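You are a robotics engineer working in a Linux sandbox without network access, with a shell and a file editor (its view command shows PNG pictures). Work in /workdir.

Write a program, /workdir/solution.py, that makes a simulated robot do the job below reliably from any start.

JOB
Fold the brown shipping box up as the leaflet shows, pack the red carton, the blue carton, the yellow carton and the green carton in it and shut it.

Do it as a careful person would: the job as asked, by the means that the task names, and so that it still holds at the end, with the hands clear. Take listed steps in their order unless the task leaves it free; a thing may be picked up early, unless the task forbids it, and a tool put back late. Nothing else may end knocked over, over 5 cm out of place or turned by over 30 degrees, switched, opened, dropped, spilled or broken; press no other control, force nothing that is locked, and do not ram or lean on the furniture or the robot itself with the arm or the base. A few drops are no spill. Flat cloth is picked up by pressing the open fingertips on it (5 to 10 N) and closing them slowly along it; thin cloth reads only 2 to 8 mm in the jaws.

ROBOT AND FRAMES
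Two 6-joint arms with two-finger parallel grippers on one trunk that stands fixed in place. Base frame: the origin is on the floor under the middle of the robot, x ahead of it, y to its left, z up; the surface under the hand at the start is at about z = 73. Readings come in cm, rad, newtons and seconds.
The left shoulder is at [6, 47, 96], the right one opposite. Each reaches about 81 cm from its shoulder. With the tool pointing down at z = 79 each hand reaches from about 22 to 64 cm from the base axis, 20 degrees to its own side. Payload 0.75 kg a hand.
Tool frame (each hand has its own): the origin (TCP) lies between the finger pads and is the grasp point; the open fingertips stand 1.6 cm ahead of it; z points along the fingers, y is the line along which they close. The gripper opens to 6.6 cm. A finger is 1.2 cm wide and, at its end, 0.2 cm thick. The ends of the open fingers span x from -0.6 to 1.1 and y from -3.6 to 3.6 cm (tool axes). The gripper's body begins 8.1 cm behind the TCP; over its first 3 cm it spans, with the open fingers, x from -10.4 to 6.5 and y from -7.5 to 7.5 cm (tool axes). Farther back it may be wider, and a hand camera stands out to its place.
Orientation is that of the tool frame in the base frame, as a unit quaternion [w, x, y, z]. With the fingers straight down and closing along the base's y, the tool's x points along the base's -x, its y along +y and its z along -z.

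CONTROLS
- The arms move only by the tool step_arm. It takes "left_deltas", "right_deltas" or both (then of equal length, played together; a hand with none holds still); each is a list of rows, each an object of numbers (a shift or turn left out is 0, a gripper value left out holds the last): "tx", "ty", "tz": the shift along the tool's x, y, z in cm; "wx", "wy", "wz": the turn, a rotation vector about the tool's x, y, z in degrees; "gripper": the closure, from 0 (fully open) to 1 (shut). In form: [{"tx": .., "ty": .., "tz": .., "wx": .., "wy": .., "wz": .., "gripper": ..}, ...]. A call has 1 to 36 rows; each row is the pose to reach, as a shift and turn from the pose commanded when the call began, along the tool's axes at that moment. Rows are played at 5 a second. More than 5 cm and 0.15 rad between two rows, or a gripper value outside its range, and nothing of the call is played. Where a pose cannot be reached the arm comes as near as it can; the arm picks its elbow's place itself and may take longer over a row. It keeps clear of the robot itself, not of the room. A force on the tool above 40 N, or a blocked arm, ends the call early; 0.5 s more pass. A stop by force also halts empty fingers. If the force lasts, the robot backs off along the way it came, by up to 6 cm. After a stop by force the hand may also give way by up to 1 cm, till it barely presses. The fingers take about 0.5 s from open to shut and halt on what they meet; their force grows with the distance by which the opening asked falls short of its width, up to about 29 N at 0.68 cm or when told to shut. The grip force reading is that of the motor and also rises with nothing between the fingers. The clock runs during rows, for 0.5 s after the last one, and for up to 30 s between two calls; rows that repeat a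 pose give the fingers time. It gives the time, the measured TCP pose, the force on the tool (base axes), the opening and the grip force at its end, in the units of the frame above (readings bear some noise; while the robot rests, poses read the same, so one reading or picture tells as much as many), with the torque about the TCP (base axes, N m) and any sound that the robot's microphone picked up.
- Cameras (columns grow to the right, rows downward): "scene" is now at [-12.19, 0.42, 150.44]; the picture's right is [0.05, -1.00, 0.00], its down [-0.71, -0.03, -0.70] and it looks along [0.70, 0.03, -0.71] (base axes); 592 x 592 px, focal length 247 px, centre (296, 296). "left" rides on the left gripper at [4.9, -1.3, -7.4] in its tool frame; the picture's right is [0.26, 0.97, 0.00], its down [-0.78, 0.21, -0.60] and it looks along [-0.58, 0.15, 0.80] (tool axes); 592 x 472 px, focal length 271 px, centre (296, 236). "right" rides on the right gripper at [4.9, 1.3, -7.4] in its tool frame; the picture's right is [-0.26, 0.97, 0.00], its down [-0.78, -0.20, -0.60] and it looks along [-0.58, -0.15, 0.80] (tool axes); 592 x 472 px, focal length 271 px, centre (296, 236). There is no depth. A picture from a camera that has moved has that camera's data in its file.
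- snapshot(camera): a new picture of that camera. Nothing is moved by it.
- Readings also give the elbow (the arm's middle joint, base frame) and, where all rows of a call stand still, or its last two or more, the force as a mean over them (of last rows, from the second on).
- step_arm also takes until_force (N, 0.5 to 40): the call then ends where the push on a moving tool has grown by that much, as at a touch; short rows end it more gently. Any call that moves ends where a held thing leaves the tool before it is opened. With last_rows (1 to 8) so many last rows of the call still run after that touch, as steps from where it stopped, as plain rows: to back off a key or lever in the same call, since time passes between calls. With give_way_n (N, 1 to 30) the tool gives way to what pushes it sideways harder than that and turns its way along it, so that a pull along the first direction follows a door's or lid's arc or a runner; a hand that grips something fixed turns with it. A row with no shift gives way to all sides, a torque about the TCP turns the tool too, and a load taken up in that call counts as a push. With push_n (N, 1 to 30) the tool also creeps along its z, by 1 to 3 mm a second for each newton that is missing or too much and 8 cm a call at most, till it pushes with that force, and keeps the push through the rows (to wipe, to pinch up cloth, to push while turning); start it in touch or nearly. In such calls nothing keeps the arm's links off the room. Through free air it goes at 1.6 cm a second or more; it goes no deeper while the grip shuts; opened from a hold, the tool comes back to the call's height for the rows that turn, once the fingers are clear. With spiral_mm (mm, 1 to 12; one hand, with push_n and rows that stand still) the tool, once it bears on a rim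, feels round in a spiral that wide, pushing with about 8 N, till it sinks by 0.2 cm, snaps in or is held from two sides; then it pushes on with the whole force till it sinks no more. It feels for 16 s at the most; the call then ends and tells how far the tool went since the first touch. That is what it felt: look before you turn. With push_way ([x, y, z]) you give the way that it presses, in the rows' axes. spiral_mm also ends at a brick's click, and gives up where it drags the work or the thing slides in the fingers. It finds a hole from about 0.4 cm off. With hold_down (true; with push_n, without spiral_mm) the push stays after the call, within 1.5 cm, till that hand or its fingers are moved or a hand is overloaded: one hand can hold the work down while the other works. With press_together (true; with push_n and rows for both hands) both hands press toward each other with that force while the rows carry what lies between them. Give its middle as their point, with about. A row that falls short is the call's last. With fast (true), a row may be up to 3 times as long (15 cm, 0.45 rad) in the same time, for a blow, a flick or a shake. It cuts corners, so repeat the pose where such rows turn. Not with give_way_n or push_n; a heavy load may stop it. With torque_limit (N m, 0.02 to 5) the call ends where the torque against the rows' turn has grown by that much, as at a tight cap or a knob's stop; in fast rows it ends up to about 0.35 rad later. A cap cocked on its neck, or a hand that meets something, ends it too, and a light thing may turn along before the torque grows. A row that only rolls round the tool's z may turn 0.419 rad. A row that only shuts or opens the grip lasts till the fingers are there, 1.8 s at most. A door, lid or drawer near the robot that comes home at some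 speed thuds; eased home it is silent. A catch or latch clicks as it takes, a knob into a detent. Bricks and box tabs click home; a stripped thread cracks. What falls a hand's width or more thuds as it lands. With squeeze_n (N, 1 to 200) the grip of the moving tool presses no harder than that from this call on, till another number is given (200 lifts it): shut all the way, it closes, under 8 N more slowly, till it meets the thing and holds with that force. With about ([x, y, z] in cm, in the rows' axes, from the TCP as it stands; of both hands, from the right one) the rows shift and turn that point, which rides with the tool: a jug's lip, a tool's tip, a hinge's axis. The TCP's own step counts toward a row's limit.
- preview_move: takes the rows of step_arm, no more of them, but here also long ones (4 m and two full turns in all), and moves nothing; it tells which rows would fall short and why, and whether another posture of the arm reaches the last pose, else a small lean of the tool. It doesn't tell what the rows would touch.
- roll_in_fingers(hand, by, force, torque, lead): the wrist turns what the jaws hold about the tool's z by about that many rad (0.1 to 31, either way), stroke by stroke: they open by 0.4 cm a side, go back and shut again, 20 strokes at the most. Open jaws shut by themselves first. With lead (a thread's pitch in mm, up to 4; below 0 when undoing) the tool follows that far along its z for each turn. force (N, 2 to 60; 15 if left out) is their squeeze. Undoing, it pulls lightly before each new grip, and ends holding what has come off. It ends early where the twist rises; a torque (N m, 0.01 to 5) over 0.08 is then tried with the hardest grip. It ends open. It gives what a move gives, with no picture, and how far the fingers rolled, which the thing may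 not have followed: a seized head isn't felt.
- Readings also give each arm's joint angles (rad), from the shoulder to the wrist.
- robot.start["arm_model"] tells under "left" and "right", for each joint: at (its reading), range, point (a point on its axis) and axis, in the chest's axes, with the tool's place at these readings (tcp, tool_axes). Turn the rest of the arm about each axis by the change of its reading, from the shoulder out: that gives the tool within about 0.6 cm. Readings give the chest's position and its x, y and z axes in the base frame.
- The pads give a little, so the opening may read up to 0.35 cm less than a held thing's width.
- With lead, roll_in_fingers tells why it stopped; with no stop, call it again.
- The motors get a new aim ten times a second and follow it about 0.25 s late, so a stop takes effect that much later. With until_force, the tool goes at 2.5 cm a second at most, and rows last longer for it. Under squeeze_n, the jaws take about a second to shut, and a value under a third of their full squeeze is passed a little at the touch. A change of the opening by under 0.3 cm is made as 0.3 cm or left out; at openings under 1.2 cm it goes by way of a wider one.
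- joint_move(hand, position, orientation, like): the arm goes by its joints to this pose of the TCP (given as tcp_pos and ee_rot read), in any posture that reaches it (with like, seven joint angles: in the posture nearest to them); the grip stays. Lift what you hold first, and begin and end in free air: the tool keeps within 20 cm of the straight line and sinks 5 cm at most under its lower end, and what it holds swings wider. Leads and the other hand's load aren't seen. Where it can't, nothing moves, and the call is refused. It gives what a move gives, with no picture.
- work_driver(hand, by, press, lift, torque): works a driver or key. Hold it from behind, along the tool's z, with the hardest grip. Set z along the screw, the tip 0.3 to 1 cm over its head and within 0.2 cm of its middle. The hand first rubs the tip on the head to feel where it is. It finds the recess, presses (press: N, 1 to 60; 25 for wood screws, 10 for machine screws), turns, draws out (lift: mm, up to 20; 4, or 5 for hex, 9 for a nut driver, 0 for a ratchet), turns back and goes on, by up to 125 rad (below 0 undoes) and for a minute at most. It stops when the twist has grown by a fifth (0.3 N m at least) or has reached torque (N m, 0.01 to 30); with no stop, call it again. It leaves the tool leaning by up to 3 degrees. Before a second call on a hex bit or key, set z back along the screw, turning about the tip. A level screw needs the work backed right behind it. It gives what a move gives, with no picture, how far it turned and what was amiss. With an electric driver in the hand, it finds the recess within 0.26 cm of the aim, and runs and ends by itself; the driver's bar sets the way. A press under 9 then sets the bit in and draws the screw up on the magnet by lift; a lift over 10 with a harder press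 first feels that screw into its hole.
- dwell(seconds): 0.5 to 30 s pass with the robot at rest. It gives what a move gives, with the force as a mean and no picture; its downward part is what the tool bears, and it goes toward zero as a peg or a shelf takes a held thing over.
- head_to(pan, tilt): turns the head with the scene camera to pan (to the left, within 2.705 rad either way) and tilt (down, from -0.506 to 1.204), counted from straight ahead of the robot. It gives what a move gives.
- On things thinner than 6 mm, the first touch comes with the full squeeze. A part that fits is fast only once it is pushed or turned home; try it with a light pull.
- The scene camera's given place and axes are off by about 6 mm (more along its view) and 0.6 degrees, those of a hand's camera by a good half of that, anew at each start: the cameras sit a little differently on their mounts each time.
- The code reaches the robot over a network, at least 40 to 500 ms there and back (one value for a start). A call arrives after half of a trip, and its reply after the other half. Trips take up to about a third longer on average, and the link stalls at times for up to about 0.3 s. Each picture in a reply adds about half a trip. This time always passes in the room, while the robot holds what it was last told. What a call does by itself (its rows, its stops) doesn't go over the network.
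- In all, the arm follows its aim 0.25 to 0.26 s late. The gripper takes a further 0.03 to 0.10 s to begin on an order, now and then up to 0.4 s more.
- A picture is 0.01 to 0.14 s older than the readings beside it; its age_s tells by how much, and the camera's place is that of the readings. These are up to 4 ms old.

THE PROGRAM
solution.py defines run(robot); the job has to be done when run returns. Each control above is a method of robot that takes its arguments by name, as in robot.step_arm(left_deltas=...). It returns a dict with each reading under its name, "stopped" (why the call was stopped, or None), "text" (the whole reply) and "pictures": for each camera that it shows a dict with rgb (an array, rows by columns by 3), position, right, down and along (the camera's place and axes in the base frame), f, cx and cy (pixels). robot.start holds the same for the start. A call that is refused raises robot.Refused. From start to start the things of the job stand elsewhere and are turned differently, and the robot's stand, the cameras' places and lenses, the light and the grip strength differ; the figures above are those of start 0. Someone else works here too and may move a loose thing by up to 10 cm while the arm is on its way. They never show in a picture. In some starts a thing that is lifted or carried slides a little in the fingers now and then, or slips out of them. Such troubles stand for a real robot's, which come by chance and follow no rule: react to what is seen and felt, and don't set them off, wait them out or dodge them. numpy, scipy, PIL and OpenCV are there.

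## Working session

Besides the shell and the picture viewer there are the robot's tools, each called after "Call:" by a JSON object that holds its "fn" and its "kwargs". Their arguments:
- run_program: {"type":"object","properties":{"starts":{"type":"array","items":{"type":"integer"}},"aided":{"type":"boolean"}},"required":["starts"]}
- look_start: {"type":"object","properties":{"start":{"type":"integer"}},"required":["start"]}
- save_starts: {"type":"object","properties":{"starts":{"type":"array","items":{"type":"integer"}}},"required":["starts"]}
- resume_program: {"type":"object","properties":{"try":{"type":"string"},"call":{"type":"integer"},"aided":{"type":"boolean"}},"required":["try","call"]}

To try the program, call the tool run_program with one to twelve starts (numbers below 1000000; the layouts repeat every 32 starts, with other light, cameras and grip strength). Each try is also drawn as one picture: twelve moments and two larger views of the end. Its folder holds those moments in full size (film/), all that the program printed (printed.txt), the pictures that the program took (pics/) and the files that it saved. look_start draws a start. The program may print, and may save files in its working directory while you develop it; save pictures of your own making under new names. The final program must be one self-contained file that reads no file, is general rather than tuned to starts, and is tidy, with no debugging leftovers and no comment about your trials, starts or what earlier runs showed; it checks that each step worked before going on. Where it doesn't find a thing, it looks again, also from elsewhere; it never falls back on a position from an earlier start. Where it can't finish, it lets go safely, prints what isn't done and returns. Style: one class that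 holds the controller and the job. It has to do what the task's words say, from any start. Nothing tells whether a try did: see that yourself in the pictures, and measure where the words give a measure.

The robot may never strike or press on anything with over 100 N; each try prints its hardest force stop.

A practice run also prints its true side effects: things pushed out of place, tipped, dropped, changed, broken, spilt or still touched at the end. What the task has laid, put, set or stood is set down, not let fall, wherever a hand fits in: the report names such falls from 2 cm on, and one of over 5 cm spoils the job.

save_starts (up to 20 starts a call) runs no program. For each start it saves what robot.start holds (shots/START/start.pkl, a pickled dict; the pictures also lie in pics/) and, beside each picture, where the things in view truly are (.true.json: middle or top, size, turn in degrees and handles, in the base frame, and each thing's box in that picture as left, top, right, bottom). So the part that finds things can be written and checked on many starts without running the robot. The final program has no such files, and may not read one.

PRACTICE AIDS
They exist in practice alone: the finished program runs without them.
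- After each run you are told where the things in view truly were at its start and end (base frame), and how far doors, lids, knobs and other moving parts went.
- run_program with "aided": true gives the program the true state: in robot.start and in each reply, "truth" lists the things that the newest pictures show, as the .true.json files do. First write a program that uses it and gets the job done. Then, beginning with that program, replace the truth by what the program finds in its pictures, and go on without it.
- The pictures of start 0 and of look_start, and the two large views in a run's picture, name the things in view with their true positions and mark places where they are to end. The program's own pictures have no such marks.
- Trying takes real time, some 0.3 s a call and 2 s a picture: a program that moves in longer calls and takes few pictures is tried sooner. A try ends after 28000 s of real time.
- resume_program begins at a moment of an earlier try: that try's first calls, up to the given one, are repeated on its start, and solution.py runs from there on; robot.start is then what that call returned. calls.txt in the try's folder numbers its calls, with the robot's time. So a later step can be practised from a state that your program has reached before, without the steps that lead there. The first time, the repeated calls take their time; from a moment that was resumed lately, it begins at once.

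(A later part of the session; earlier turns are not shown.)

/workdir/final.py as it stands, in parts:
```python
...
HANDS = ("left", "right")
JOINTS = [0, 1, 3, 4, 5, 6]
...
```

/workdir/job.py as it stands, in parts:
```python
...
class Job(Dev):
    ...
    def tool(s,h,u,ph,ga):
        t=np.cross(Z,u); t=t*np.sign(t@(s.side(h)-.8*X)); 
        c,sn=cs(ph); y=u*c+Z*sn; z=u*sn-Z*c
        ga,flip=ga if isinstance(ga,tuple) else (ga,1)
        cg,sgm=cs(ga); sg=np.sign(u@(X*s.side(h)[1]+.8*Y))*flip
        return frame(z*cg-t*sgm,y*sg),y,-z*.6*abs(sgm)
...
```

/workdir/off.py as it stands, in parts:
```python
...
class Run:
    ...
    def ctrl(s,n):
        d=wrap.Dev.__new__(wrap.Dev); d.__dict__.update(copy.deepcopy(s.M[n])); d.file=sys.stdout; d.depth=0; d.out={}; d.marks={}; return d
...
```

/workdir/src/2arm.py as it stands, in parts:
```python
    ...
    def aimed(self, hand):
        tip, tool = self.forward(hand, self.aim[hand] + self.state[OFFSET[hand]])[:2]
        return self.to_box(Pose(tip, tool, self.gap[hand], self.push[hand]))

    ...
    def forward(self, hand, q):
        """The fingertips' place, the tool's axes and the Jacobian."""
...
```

View /tmp/a.png

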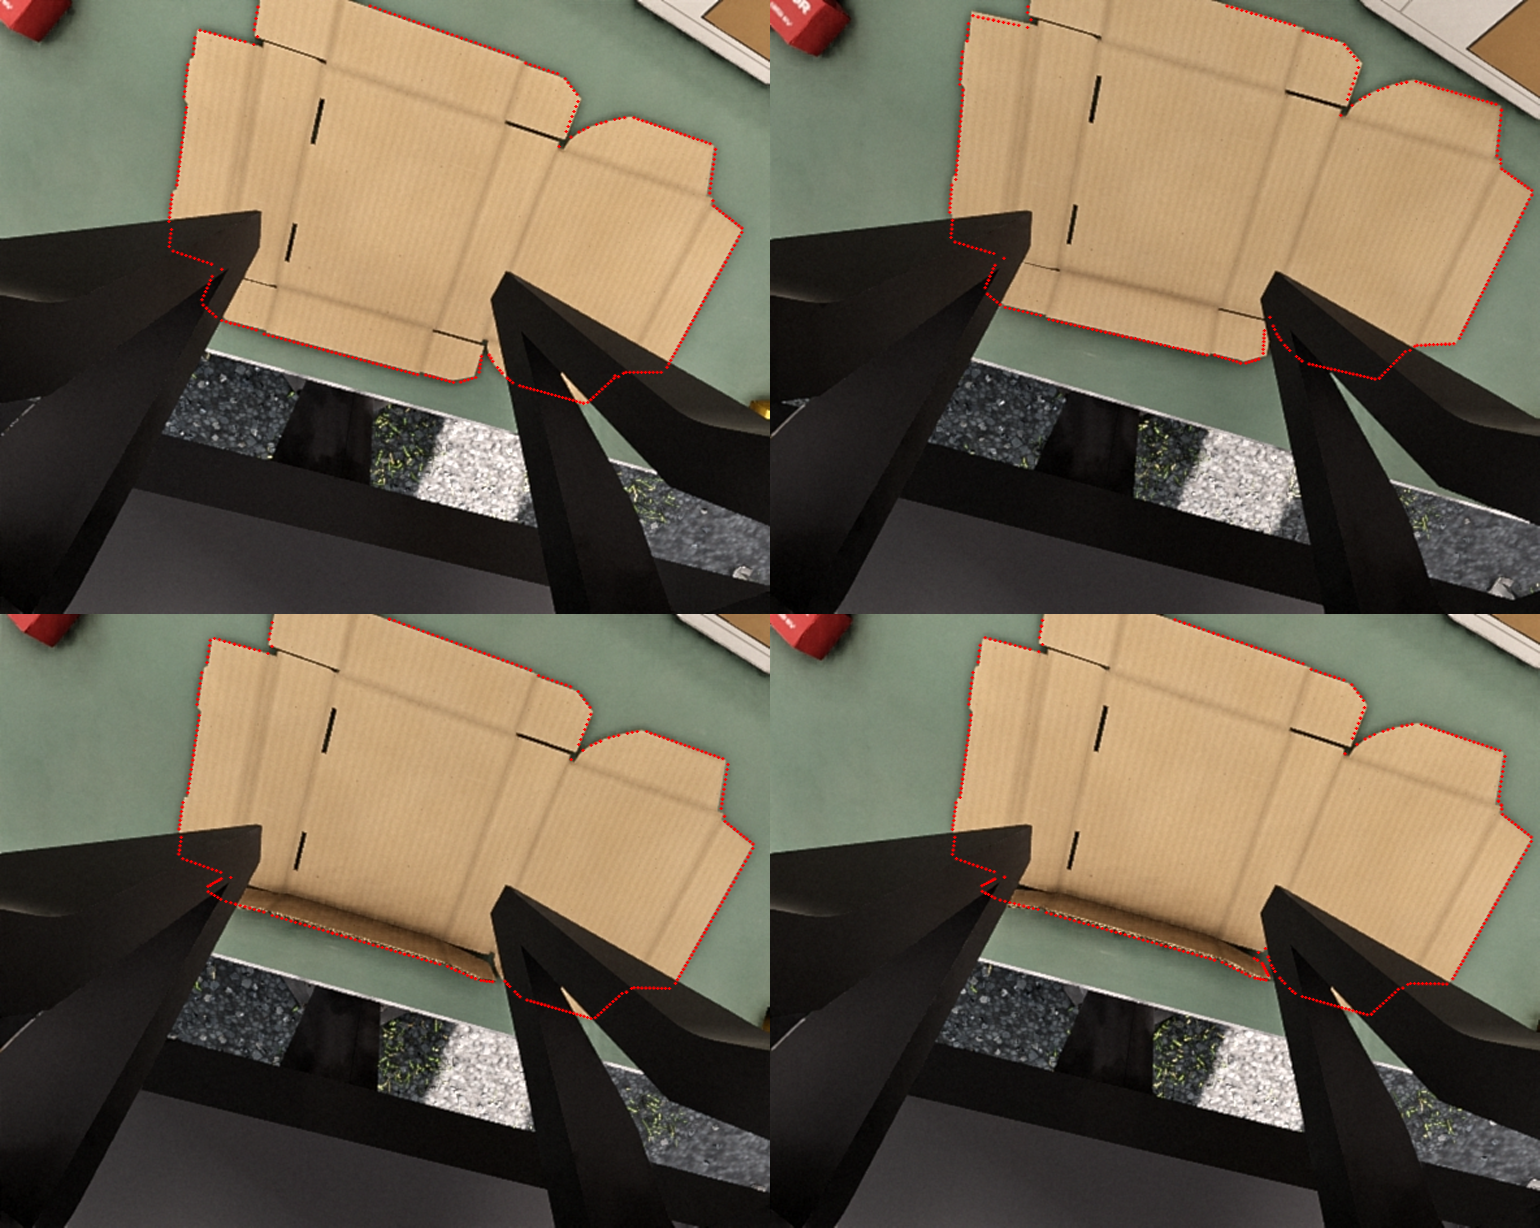

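```bash
cd /workdir; cat > a3.py <<'E'
from off import *
np.set_printoptions(precision=2,suppress=True,linewidth=200)
def data(run):
    R=Run(run); M,O=R.M,R.O; out={h:[] for h in HANDS}
    for n in sorted(O):
        if O[n]['name']!='step_arm' or n not in M or n-1 not in M or O[n]['reading']['stopped']: continue
        d=R.ctrl(n)
        for h in HANDS:
            if np.allclose(M[n-1]['aim'][h],d.aim[h]) or d.push[h].any() or d.aimed(h).tip[2]<6: continue
            lead=M[n-1]['sag'][h]+(LEAD_UP+LEAD_DOWN+d.heading[h]*(LEAD_UP-LEAD_DOWN))/2
            q=np.array(O[n]['reading'][h+'_joint angles'])[JOINTS]; tip,tool,J=d.forward(h,q)
            com=tip-15*tool[:,2]-2*tool[:,0]; arm=J[2]+np.cross(J[3:].T,com-tip)[:,2]
            out[h].append(np.r_[(d.aim[h]+lead-q)*1000,d.heading[h],arm,q,O[n]['args'].get('fast',0)])
    return {h:np.array(v) for h,v in out.items()}
for run in sys.argv[1:]:
    for h,A in data(run).items():
        print(run,h,len(A))
        for j in range(6):
            hd=A[:,6+j]; ok=abs(hd)>.9
            F=np.c_[np.ones(len(A)),hd,A[:,12+j],A[:,18+j],hd*(1-A[:,24])]
            if j==1: F=np.c_[F,hd*A[:,13]]
            if j==3: F=np.c_[F,A[:,23],A[:,22]]
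            if j==5: F=np.c_[F,A[:,21]]
            c=np.linalg.lstsq(F[ok],A[ok,j],rcond=None)[0]; print('  ',j,c,'res',(A[ok,j]-F[ok]@c).std().round(1),'raw',(A[ok,j]-np.polyval(np.polyfit(hd[ok],A[ok,j],1),hd[ok])).std().round(1))
E
python3 a3.py 075_start0 075_start7 075_start25
```

```text
075_start0 left 61
   0 [ 2.86  3.12 -0.   -4.27 -1.02] res 3.0 raw 3.1
   1 [25.82 23.79  0.58 -8.59  1.46  0.06] res 4.7 raw 7.9
   2 [ 63.1   10.12   1.53 -13.91  -3.5 ] res 7.2 raw 8.3
   3 [ 3.01  3.32 -2.73  5.77 -5.87 -1.04 -0.29] res 4.8 raw 5.7
   4 [ 9.3   0.86  1.61 -5.9   5.53] res 6.1 raw 7.0
   5 [ 0.04  1.   -5.63  1.82 -3.58  3.52] res 5.2 raw 6.0
075_start0 right 43
   0 [  5.01   3.7    0.   -13.7  -14.19] res 20.4 raw 21.7
   1 [17.51  6.36  0.58  0.73  4.76 -0.23] res 4.4 raw 8.2
   2 [-123.37    6.6    -3.84    6.81  -22.77] res 41.6 raw 43.4
   3 [  8.18   3.69  -7.66  45.11  -4.83  -9.51 -11.94] res 14.2 raw 18.6
   4 [ 81.39  18.02  -2.56 -68.76 -66.23] res 71.9 raw 79.1
   5 [  5.43   2.87  -9.9    1.47  -4.12 -11.35] res 7.4 raw 8.5
075_start7 left 37
   0 [-2.17  1.5  -0.    1.31  0.67] res 4.4 raw 4.4
   1 [ 6.89  9.75  0.32 -9.81  3.13 -0.22] res 3.7 raw 7.8
   2 [ 5.77  8.81 -0.08 -6.    0.46] res 3.8 raw 4.4
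   3 [ 16.03   3.1   -1.5   22.72   2.33  -5.1  -12.88] res 10.5 raw 12.8
   4 [14.5   5.17  1.94 -9.41 -0.73] res 5.8 raw 6.3
   5 [-0.1   0.59 -9.91  3.5   3.59 -2.11] res 8.6 raw 9.4
075_start7 right 62
   0 [-0.25  2.11 -0.   -0.4  -0.24] res 2.2 raw 2.2
   1 [15.87  6.43  0.65  3.47  0.48 -0.24] res 6.2 raw 8.7
   2 [22.01  6.26  0.39 -4.61  4.87] res 4.2 raw 5.3
   3 [12.11  3.58 -4.39 17.45 -3.8  -1.56 -6.5 ] res 5.2 raw 6.8
   4 [-4.37  0.81  1.16  0.46  7.11] res 4.1 raw 4.9
   5 [-2.67  3.58 -3.96  0.45 -1.14 -7.03] res 5.4 raw 5.9
075_start25 left 58
   0 [10.07  0.87  0.   -9.86 -0.1 ] res 5.3 raw 5.7
   1 [-97.31 -26.45  -2.64 -72.24  -0.29  -0.96] res 15.2 raw 17.3
   2 [-58.66  12.63  -1.25   1.34  -6.14] res 49.0 raw 49.1
   3 [-11.2    3.98  -1.86  -6.48   6.62   0.72   3.78] res 12.9 raw 14.4
   4 [ 76.91   7.09  17.05 -37.75   0.13] res 34.6 raw 36.1
   5 [  6.2    1.78 -15.13  -1.52   9.18  28.31] res 19.0 raw 21.2
075_start25 right 29
   0 [ 1.2   1.84  0.   -0.1  -0.44] res 2.1 raw 2.1
   1 [11.15  2.87  0.44 -2.93  0.59 -0.32] res 2.1 raw 6.0
   2 [ 37.29   9.16   0.55 -11.33  -0.68] res 3.3 raw 3.9
   3 [13.88  4.29 -3.92 13.18 -4.98 -2.57 -9.94] res 4.8 raw 6.9
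   4 [-6.32  3.01  0.74  4.06  2.97] res 3.6 raw 3.9
   5 [ 4.45  2.88  2.31  3.14 -3.55 -7.4 ] res 5.2 raw 6.3
```

```bash
cd /workdir; ls; wc -l src/*.py final.py wrap.py; cat src/1head.py
```

```text
__pycache__
a1.py
a2.py
a3.py
build.py
core.py
dev.py
dry.py
dry2.py
final.py
geo.py
job.py
job2.py
job_old.py
kin.py
lg.sh
lib.py
model.py
mont.py
off.py
pics
pnp.pkl
runs
s1.py
s2.py
shots
sol.sh
solution.py
src
start0
summ.py
t1.py
t10.py
t11.py
t2.py
t3.py
t4.py
t5.py
t6.py
t7.py
t8.py
t9.py
v1.py
v10.py
v11.py
v2.py
v3.py
v4.py
v5.py
v6.py
v7.py
v8.py
v9.py
vis0.py
wrap.py
   236 src/1head.py
   265 src/2arm.py
   226 src/3eye.py
   162 src/4look.py
   403 src/5fold.py
   308 src/6lid.py
  1600 final.py
   107 wrap.py
  3307 total
"""Folds a flat shipping box up, packs four cartons in it and shuts it.

Lengths are in cm and angles in degrees, but for those of the joints. Poses are given in the box's
frame: its origin is on the table under the middle of the box's floor, X points to the side wall
nearer to the robot, Y to the lid and Z up. The frame is a mirrored one where the lid lies to the
robot's left, so the same moves serve either way. The "fore" hand is the one at the front wall, the
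"rear" hand the one at the lid.

One Kalman filter holds the errors of the joint readings and camera mounts, the box's place and the
angle of each crease. It is fed with the outline of the card against the table.
"""
import re
from collections import namedtuple
from functools import partial
from types import SimpleNamespace

import cv2
import numpy as np
from scipy.optimize import minimize
from scipy.spatial import cKDTree
from scipy.spatial.transform import Rotation

X, Y, Z = np.eye(3)
TABLE = 73.0
HANDS = ("left", "right")
JOINTS = [0, 1, 3, 4, 5, 6]
JAW = 6.6
TIP = np.array([0.43, 0, 1.6])  # middle of the fingers' ends in the tool frame
TIP_HALF_WIDTH = 0.55
LEAD_UP = np.array([3, 11, 9, 4, 3, 4]) / 1000  # rad by which a joint trails its command, either way
LEAD_DOWN = np.array([-3, -30, -9, -4, -7, -4]) / 1000
STIFFNESS = np.array([200, 270, 270, 60, 75, 40])  # N m per rad

Pose = namedtuple("Pose", "tip tool gap push", defaults=(JAW, np.zeros(3)))
Panel = namedtuple("Panel", "parent hinge out pieces")


def unit(vector):
    return np.asarray(vector) / np.linalg.norm(vector)


def cos_sin(degrees):
    return np.cos(np.radians(degrees)), np.sin(np.radians(degrees))


def bearing(x, y):
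    return np.degrees(np.arctan2(y, x))


def turn(vector):
    """The rotation matrix of a rotation vector."""
    angle = np.sqrt(vector @ vector)
    if angle < 1e-12:
        return np.eye(3)
    x, y, z = vector / angle
    skew = np.array([[0, -z, y], [z, 0, -x], [-y, x, 0]])
    return np.eye(3) + np.sin(angle) * skew + (1 - np.cos(angle)) * (skew @ skew)


def about(axis, degrees):
    return turn(unit(axis) * np.radians(degrees))


def spin(start, end):
    """The rotation vector from one set of axes to another, along the first."""
    return Rotation.from_matrix(start.T @ end).as_rotvec()


def frame(z, x):
    z = unit(z)
    x = unit(x - z * (x @ z))
    return np.column_stack([x, np.cross(z, x), z])


def twist(axis, point):
    return np.concatenate([axis, np.cross(point, axis)], axis=-1)


def posed(point, along, side, style, gap=JAW, push=np.zeros(3)):
    """Fingers that reach along one direction to a point and close across it and the side direction.

    style is (lean, flip): the hand leans toward the side, and has its camera there if flip is 1.
    """
    c, s = cos_sin(style[0])
    tool = frame(along * c - side * s, style[1] * (side * c + along * s))
    return Pose(point - along * TIP_HALF_WIDTH * abs(s), tool, gap, push)


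def jaw(hinge, out, side, style, x, z, tilt, gap, down=0, inward=0, squeeze=0, finger=1):
    """Jaws across a crease, the outer (1) or inner (-1) fingertip x outside it and z above it."""
    c, s = cos_sin(tilt)
    point = hinge + out * x + Z * z - finger * (out * c + Z * s) * gap / 2
    return posed(point, out * s - Z * c, side, style, max(0, gap - squeeze), -down * Z - inward * out)


def moved(pose, shift):
    return pose._replace(tip=pose.tip + shift)


def swung(pose, point, axis, degrees):
    rotation = about(axis, degrees)
    return pose._replace(tip=point + rotation @ (pose.tip - point), tool=rotation @ pose.tool)


def pressed(pose, force):
    return pose._replace(push=-force * Z)


def between(start, end, share):
    tool = start.tool @ turn(share * spin(start.tool, end.tool))
    tip, gap, push = (a + share * (b - a) for a, b in
                      ((start.tip, end.tip), (start.gap, end.gap), (start.push, end.push)))
    return Pose(tip, tool, gap, push)


def styles(*leans, flips=(1, -1)):
    return [(lean, flip) for lean in leans for flip in flips]


def block(x, y, depth):
    spans = [np.linspace(a, b, int(abs(b - a) / 1.6) + 2) for a, b in (x, y, (-depth[0], -depth[1]))]
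    grid = np.array(np.meshgrid(*spans)).reshape(3, -1).T
    return grid[((grid == grid.min(0)) | (grid == grid.max(0))).any(1)]


BODY = np.vstack([block((-3.4, 2.6), (-7.5, 7.5), (9, 11.5)), block((-10.8, 2.6), (-3.2, 3.2), (11, 16)),
                  block((2.6, 6.1), (-3, 3), (8.5, 11.5)), block((-3.7, 2.9), (-3.3, 3.3), (16, 24))])
FINGER = np.array([[i * (TIP_HALF_WIDTH + 0.31 * min(d, 7)), j * (0.2 + 0.38 * min(d, 7)), -d]
                   for d in np.arange(0, 9, 0.8) for i in (-1, 0, 1) for j in (0, 1)])
FINGER_OUTLINE = np.array([[1.12, 1.35, -3], [0.52, 0, 0], [-0.52, 0, 0], [-1.51, 0.26, -3]])


def hull(pose):
    """Points on the outside of a gripper."""
    finger = FINGER + pose.gap / 2 * Y
    return pose.tip + np.vstack([finger, finger * [1, -1, 1], BODY]) @ pose.tool.T


def mirrored(outline):
    return [(-x, y) for x, y in outline[::-1]]


def whole(half):
    return half + mirrored(half)


CARD = 0.3
HALF_LENGTH, HALF_WIDTH, WALL, LID, FLAP, WING = 9.65, 8.15, 4.78, 15.3, 3.95, 3.8
TAB = [(3.5, -17.9), (3.7, -18.25), (6.8, -18.25), (7, -17.9)]
PANELS = {
    "floor": Panel(None, (0, 0), None, [whole([(9.65, -8.15), (9.65, 8.15)])]),
    "front": Panel("floor", (0, -8.15), -Y, [whole([(9.8, -12.95), (9.8, -8.15)])]),
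    "top": Panel("front", (0, -12.95), -Y, [whole([(9.3, -13.65), (9.3, -12.95)])]),
    "inner": Panel("top", (0, -13.65), -Y, [whole([(9.05, -17.95), (9.3, -13.65)]), TAB, mirrored(TAB)]),
    "back": Panel("floor", (0, 8.15), Y, [whole([(9.8, 8.15), (9.8, 12.95)])]),
    "lid": Panel("back", (0, 12.95), Y, [whole([(9.2, 12.95), (9.2, 28.25)])]),
    "flap": Panel("lid", (0, 28.25), Y, [whole([(8.6, 28.25), (7.45, 32.2)])]),
    "near wall": Panel("floor", (9.65, 0), X, [[(9.65, -7.8), (14.43, -7.8), (14.43, 7.8), (9.65, 7.8)]]),
    "near front ear": Panel("near wall", (12, -7.8), -Y,
                            [[(10, -7.8), (10, -13.52), (13.2, -13.52), (14.22, -11.55), (14.25, -7.8)]]),
    "near back ear": Panel("near wall", (12, 7.8), Y,
                           [[(14.25, 7.8), (14.25, 11.4), (13.15, 13.35), (10, 13.35), (10, 7.8)]]),
    "near wing": Panel("lid", (9.2, 21.5), X, [[(9.2, 13.3), (9.7, 13.6), (10.6, 14.3), (11.5, 15.3),
                                                (12.3, 16.6), (13, 18.05), (13, 26.1), (9.2, 27.7)]]),
}
PANELS.update({
    name.replace("near", "far"): Panel(p.parent.replace("near", "far"), (-p.hinge[0], p.hinge[1]),
                                       p.out * [-1, 1, 1], [mirrored(p.pieces[0])])
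    for name, p in PANELS.items() if "near" in name})
CREASES = list(PANELS)[1:]


def panel_frames(angles):
    """For each panel, the rotation and shift that take it from the flat blank to where it stands."""
    frames = {"floor": (np.eye(3), np.zeros(3))}
    for name in CREASES:
        panel = PANELS[name]
        rotation, shift = frames[panel.parent]
        hinge, fold = np.array([*panel.hinge, CARD / 2]), about(np.cross(panel.out, Z), angles[name])
        frames[name] = rotation @ fold, shift + rotation @ (hinge - fold @ hinge)
    return frames


def lineage(name):
    return [name] + lineage(PANELS[name].parent) if name != "floor" else []


def prism(outline, height):
    return np.array([(x, y, z) for z in (0, height) for x, y in outline], float)


CARTONS = {"red": (4.4, 4.4, 2.4), "blue": (5.6, 3.8, 2.4), "yellow": (6.0, 3.4, 1.8), "green": (7.8, 2.8, 2.2)}
SLOTS = {"red": (-3.4, 2.6), "blue": (3, 2.8), "yellow": (-4.3, -2.9), "green": (3.5, -3)}  # nearer, to the left
TABLE_COLOUR = np.array([0.85, 1, 0.87])

# Places (x, y, yaw) of the box at which the arms can reach what they work on
FLAT_SPOT = np.array([42.5, 3, 180])
WALL_SPOT = np.array([39, 6.5, 180])
EAR_SPOT = np.array([37.3, 0.6, 177])
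FRONT_SPOT = np.array([39, 2, 178])
LID_SPOT = np.array([40, 9, 176])
FOLD_SPOTS = {"far wing": np.array([40, 6, 155]), "near wing": np.array([46, 5, 180]), "flap": np.array([40, 4, 182])}
SWEEP_SPOT = np.array([40, 4, 182])
PACK_SPOT = np.array([37.5, 0.5, 180])
SHUT_SPOT = np.array([39.7, 14.7, 183])

# Where each unknown stands in the filter's state
OFFSET = {"left": slice(0, 6), "right": slice(6, 12)}
MOUNT = {"left": slice(12, 18), "right": slice(18, 24), "scene": slice(24, 30)}
JITTER = slice(30, 36)
PLACE = slice(36, 39)
ANGLE = {name: 39 + k for k, name in enumerate(CREASES)}
FIRST_DOUBT = np.array([0.05] * 12 + ([0.25, 0.25, 0.45] + [0.005] * 3) * 2 + [0.5, 0.5, 0.9] + [0.01] * 3
                       + [0.04] * 3 + [0.0015] * 3 + [20, 20, 50] + [0.3] * len(CREASES))


class BoxPacker:
    """The controller and the job."""

    def __init__(self, robot):
        self.robot = robot
        self.reading = robot.start
        self.state = np.zeros(len(FIRST_DOUBT))
        self.spread = np.diag(FIRST_DOUBT ** 2)
        self.mirror, self.fore, self.rear = 1, "left", "right"
        self.model = {hand: self.arm_model(hand) for hand in HANDS}
        self.sent = {hand: self.read_pose(hand) for hand in HANDS}
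        self.aim = {hand: self.joints(hand) for hand in HANDS}
        self.gap = {hand: self.width(hand) for hand in HANDS}
        self.push = {hand: np.zeros(3) for hand in HANDS}
        self.heading = {hand: np.zeros(6) for hand in HANDS}
        self.sag = {hand: np.zeros(6) for hand in HANDS}
        self.mount = {hand: self.camera_mount(hand) for hand in HANDS}
        self.balance = {name: self.white_balance(picture) for name, picture in robot.start["pictures"].items()}
        self.holding = {}
        self.cartons = {}
```

```bash
cd /workdir; cat src/2arm.py
```

```text
    # Readings and frames

    def read_pose(self, hand):
        w, x, y, z = self.reading[hand + "_ee_rot"]
        return np.array(self.reading[hand + "_tcp_pos"]), Rotation.from_quat([x, y, z, w]).as_matrix()

    def joints(self, hand):
        return np.array(self.reading[hand + "_joint angles"])[JOINTS]

    def width(self, hand):
        return self.reading[hand + "_gripper_width"]

    def other(self, hand):
        return HANDS[hand == "left"]

    def own_side(self, hand):
        return -Y if hand == self.fore else Y

    def angle(self, name):
        return self.state[ANGLE[name]]

    def angles(self, **changed):
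        return {name: self.angle(name) for name in CREASES} | changed

    def box_frame(self, place=None):
        """Origin and axes of the box's frame; a place is (x, y, yaw) as if the lid lay to the right."""
        x, y, yaw = self.state[PLACE] if place is None else place
        return np.array([x, self.mirror * y, TABLE]), about(Z, yaw) * [[1], [self.mirror], [1]]

    def to_base(self, pose, place=None):
        origin, axes = self.box_frame(place)
        return Pose(origin + axes @ pose.tip, axes @ pose.tool * [1, self.mirror, 1], pose.gap, axes @ pose.push)

    def to_box(self, pose):
        origin, axes = self.box_frame()
        return Pose((pose.tip - origin) @ axes, axes.T @ pose.tool * [1, self.mirror, 1], pose.gap, pose.push @ axes)

    def aimed(self, hand):
        tip, tool = self.forward(hand, self.aim[hand] + self.state[OFFSET[hand]])[:2]
        return self.to_box(Pose(tip, tool, self.gap[hand], self.push[hand]))

    def reached(self, hand):
        tip, tool = self.forward(hand, self.joints(hand) + self.state[OFFSET[hand]])[:2]
        return self.to_box(Pose(tip, tool, self.width(hand)))

    # Kinematics, in the base frame

    def arm_model(self, hand):
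        given, chest = self.robot.start["arm_model"][hand], np.array(self.robot.start["chest position"])
        tool = Rotation.from_matrix(np.array(given["tool_axes"]).T).as_matrix()
        return SimpleNamespace(
            at=np.array(given["at"])[JOINTS], range=np.array(given["range"])[JOINTS],
            points=np.array(given["point"])[JOINTS] + chest, axes=[unit(given["axis"][j]) for j in JOINTS],
            tip=np.array(given["tcp"]) + chest + tool @ TIP, tool=tool)

    def forward(self, hand, q):
        """The fingertips' place, the tool's axes and the Jacobian."""
        model, rotation, shift, axes, points = self.model[hand], np.eye(3), np.zeros(3), [], []
        for axis, point, angle in zip(model.axes, model.points, q - model.at):
            axes.append(rotation @ axis)
            points.append(rotation @ point + shift)
            rotation = rotation @ turn(axis * angle)
            shift = points[-1] - rotation @ point
        tip = rotation @ model.tip + shift
        return tip, rotation @ model.tool, np.hstack([np.cross(axes, tip - np.array(points)), axes]).T

    def limits(self, hand):
        low, high = (self.model[hand].range + self.state[OFFSET[hand], None] + [0.04, -0.04]).T
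        low[2], low[4] = 0.25, 0.05  # off the straight elbow and the straight wrist
        return low, high

    def inverse(self, hand, pose, q):
        """Joint angles near q for a pose, and their slack, which is below 0 where it is out of reach."""
        low, high = self.limits(hand)
        weight = np.array([1, 1, 1, 10, 10, 10])
        for _ in range(30):
            tip, tool, jacobian = self.forward(hand, q)
            error = np.concatenate([pose.tip - tip, tool @ spin(tool, pose.tool)]) * weight
            if np.linalg.norm(error) < 0.01:
                return q, min((q - low).min(), (high - q).min())
            jacobian = jacobian * weight[:, None]
            step = np.linalg.solve(jacobian.T @ jacobian + 0.1 * np.eye(6), jacobian.T @ error)
            q = np.clip(q + step * min(1, 0.4 / abs(step).max()), low, high)
        return q, -np.linalg.norm(error)

    def posture(self, hand, pose):
        model, found = self.model[hand], []
        wrist, home = pose.tip - 21 * pose.tool[:, 2] - model.points[0], model.points[4] - model.points[0]
        waist = model.at[0] + np.radians(bearing(*wrist[:2]) - bearing(*home[:2])) * model.axes[0][2]
        for forearm in (0, 1.3, -1.3):
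            q = np.array([waist, 0.7, 1.4, forearm, 1.0, 0])
            x = self.forward(hand, q)[1].T @ pose.tool[:, 0]
            q[5] = np.arctan2(x[1], x[0]) * np.sign(model.axes[5] @ model.tool[:, 2])
            found.append(self.inverse(hand, pose, q))
            if found[-1][1] >= 0:
                break
        return max(found, key=lambda result: result[1])

    def trunk_gap(self, hand, q, gap):
        """How far the gripper keeps from the robot's trunk, by the readings that the robot goes by."""
        points = hull(Pose(*self.forward(hand, q - self.state[OFFSET[hand]])[:2], gap))
        return np.maximum(points[:, 0] - 18, points[:, 2] - 83.2).min()

    # Moving

    def room(self, hand, way, neighbour=None):
        """The least slack along a way: in the joints, and to the trunk, the table and the other hand."""
        way = [self.to_base(pose) for pose in way]
        others = cKDTree(hull(self.to_base(neighbour or self.aimed(self.other(hand)))))
        q, least = self.posture(hand, way[0])
        for start, end in zip(way[:1] + way, way):
            count = 1 + int(max(np.linalg.norm(end.tip - start.tip) / 4,
                                np.linalg.norm(spin(start.tool, end.tool)) / 0.2))
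            for k in range(count):
                if least < 0:
                    return least
                pose = between(start, end, (k + 1) / count)
                q, slack = self.inverse(hand, pose, q)
                points = hull(pose)
                least = min(least, slack, self.trunk_gap(hand, q, pose.gap) / 3,
                            (points[-len(BODY):, 2].min() - TABLE) / 3,
                            (others.query(points, distance_upper_bound=6)[0].min() - 1.5) / 8)
        return least

    def choose(self, hand, way, options, enough=0.2, neighbour=None):
        """The first option whose way leaves enough room, else the roomiest."""
        rooms = []
        for option in options:
            rooms.append(self.room(hand, way(option), neighbour))
            if rooms[-1] > enough:
                break
        if max(rooms) < 0:
            raise RuntimeError(f"the {hand} hand has no room")
        return options[int(np.argmax(rooms))]

    def move(self, ways, step=2.2, swing=0.1, **options):
        """Takes each hand in straight lines through its poses, both in step."""
        last = {hand: self.aimed(hand) for hand in ways}
        q = {hand: self.aim[hand] + self.state[OFFSET[hand]] for hand in ways}
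        rows = {hand: [] for hand in ways}
        for k in range(max(map(len, ways.values()))):
            goal = {hand: way[min(k, len(way) - 1)] for hand, way in ways.items()}
            count = 1 + int(max(max(np.linalg.norm(goal[hand].tip - last[hand].tip) / step,
                                    np.linalg.norm(spin(last[hand].tool, goal[hand].tool)) / swing,
                                    np.linalg.norm(goal[hand].push - last[hand].push) / 5) for hand in ways) - 1e-3)
            for hand in ways:
                for j in range(count):
                    pose = self.to_base(between(last[hand], goal[hand], (j + 1) / count))
                    q[hand], slack = self.inverse(hand, pose, q[hand])
                    if slack < -0.4:
                        raise RuntimeError(f"the {hand} hand cannot reach that far")
                    rows[hand].append((q[hand], 0 if goal[hand].gap == 0 and pose.gap < 0.8 else pose.gap, pose.push))
            last = goal
        self.play(rows, **options)

    def go(self, hand, *way, **options):
        self.move({hand: list(way)}, **options)

    def command(self, hand, q, gap, push):
        """The TCP pose to ask for: ahead of the joints' friction, and as far beyond as the push needs."""
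        aim = q - self.state[OFFSET[hand]]
        self.heading[hand] = np.clip(self.heading[hand] + (aim - self.aim[hand]) / 0.002, -1, 1)
        self.aim[hand], self.gap[hand], self.push[hand] = aim, gap, push
        lead = self.sag[hand] + (LEAD_UP + LEAD_DOWN + self.heading[hand] * (LEAD_UP - LEAD_DOWN)) / 2
        bend = push @ self.forward(hand, q)[2][:3] / 100 / STIFFNESS
        tip, tool = self.forward(hand, aim + lead + bend)[:2]
        return Pose(tip - tool @ TIP, tool, gap)

    def delta(self, hand, pose):
        place, tool = self.sent[hand]
        closure = np.clip(round(20 - 20 * pose.gap / JAW) / 20, 0, 1)
        values = [*(pose.tip - place) @ tool, *np.degrees(spin(tool, pose.tool)), closure]
        return dict(zip(("tx", "ty", "tz", "wx", "wy", "wz", "gripper"), map(float, values)))

    def play(self, rows, **options):
        """Sends rows of (joint angles, gap, push). Card that slips out of the jaws is no reason to stop."""
        queue = {hand: [self.command(hand, *row) for row in way] for hand, way in rows.items()}
        while any(queue.values()):
            deltas = {hand + "_deltas": [self.delta(hand, pose) for pose in way[:36]] for hand, way in queue.items()}
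            try:
                self.reading = self.robot.step_arm(**deltas, **options)
            except self.robot.Refused as refusal:
                self.halt(f"a move was refused: {refusal}")
            stop = self.reading["stopped"] or ""
            if "left the tool" in stop:
                done, count = int(re.search(r"row (\d+)", stop).group(1)) - 1, max(map(len, queue.values()))
                for hand in HANDS:
                    rest = queue.get(hand, [Pose(*self.sent[hand], self.gap[hand])] * count)[done:]
                    self.sent[hand] = self.read_pose(hand)
                    queue[hand] = [between(Pose(*self.sent[hand], rest[0].gap), rest[0], 0.5)] + rest
            elif stop or "out of reach" in self.reading["text"]:
                self.sent = {hand: self.read_pose(hand) for hand in HANDS}
                self.halt(stop or "a pose was out of reach")
            else:
                self.sent.update({hand: way[:36][-1][:2] for hand, way in queue.items()})
                queue = {hand: way[36:] for hand, way in queue.items()}

    def halt(self, reason):
        for hand in HANDS:
            self.aim[hand], self.push[hand] = self.joints(hand), np.zeros(3)
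        raise RuntimeError(reason)

    def wait(self, seconds):
        self.reading = self.robot.dwell(seconds=seconds)

    def arc(self, hand, start, end):
        """Rows that go by the joints from one pose to another, and not below the line between them."""
        start, end = self.to_base(start), self.to_base(end)
        first, reach = self.inverse(hand, start, self.aim[hand] + self.state[OFFSET[hand]])
        final, slack = self.posture(hand, end)
        if min(reach, slack) < -0.2:
            return []
        rows, last = [], start
        for share in np.linspace(0, 1, 161)[1:]:
            q, line = first + share * (final - first), between(start, end, share)
            pose = Pose(*self.forward(hand, q)[:2])
            if (share == 1 or np.linalg.norm(pose.tip - last.tip) > 3.5
                    or np.linalg.norm(spin(last.tool, pose.tool)) > 0.14):
                last = pose
                q = self.inverse(hand, moved(pose, max(0, line.tip[2] - pose.tip[2]) * Z), q)[0]
                rows.append((q, line.gap, np.zeros(3)))
        return rows

    def card_points(self):
        origin, axes = self.box_frame()
        points = []
        for name, (rotation, shift) in panel_frames(self.angles()).items():
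            corners = prism(PANELS[name].pieces[0], CARD)
            (x0, y0, _), (x1, y1, _) = corners.min(0), corners.max(0)
            points.append(block((x0, x1), (y0, y1), (0, -CARD)) @ rotation.T + shift)
        return origin + np.vstack(points) @ axes.T

    def travel(self, hand, goal):
        """Goes through free air to a pose, on the lowest level that clears the box and the other hand."""
        obstacles = cKDTree(np.vstack([self.card_points(), hull(self.to_base(self.aimed(self.other(hand))))]))

        def clearance(q, gap, _):
            points = hull(Pose(*self.forward(hand, q)[:2], gap))
            return min(obstacles.query(points, distance_upper_bound=5)[0].min(), self.trunk_gap(hand, q, gap) + 1.5,
                       points[-len(BODY):, 2].min() - TABLE, 2.5)

        here, routes = pressed(self.aimed(hand), 0), []
        for level in (8, 12, 17, 23, 29):
            start, end = (moved(pose, max(0, level - pose.tip[2]) * Z) for pose in (here, goal))
            rows = self.arc(hand, start, end)
            if rows:
                routes.append((min(clearance(*row) for row in rows), start, rows))
                if routes[-1][0] >= 2.5:
                    break
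        if not routes:
            raise RuntimeError(f"the {hand} hand finds no way")
        _, start, rows = max(routes, key=lambda route: route[0])
        if start.tip[2] > here.tip[2] + 0.5:
            self.go(hand, start)
        self.play({hand: rows + rows[-1:]}, squeeze_n=200, fast=True)
        self.sag[hand] = np.clip(self.sag[hand] + self.aim[hand] - self.joints(hand), -0.03, 0.03)
        if np.linalg.norm(self.aimed(hand).tip - goal.tip) > 0.1:
            self.go(hand, goal)

    def park(self, hand):
        left = 1 if hand == "left" else -1
        goal = self.to_box(Pose(np.array([30, 33 * left, TABLE + 19]), frame(-Z, left * Y)))
        if np.linalg.norm(self.aimed(hand).tip - goal.tip) > 3:
            self.travel(hand, goal)
```

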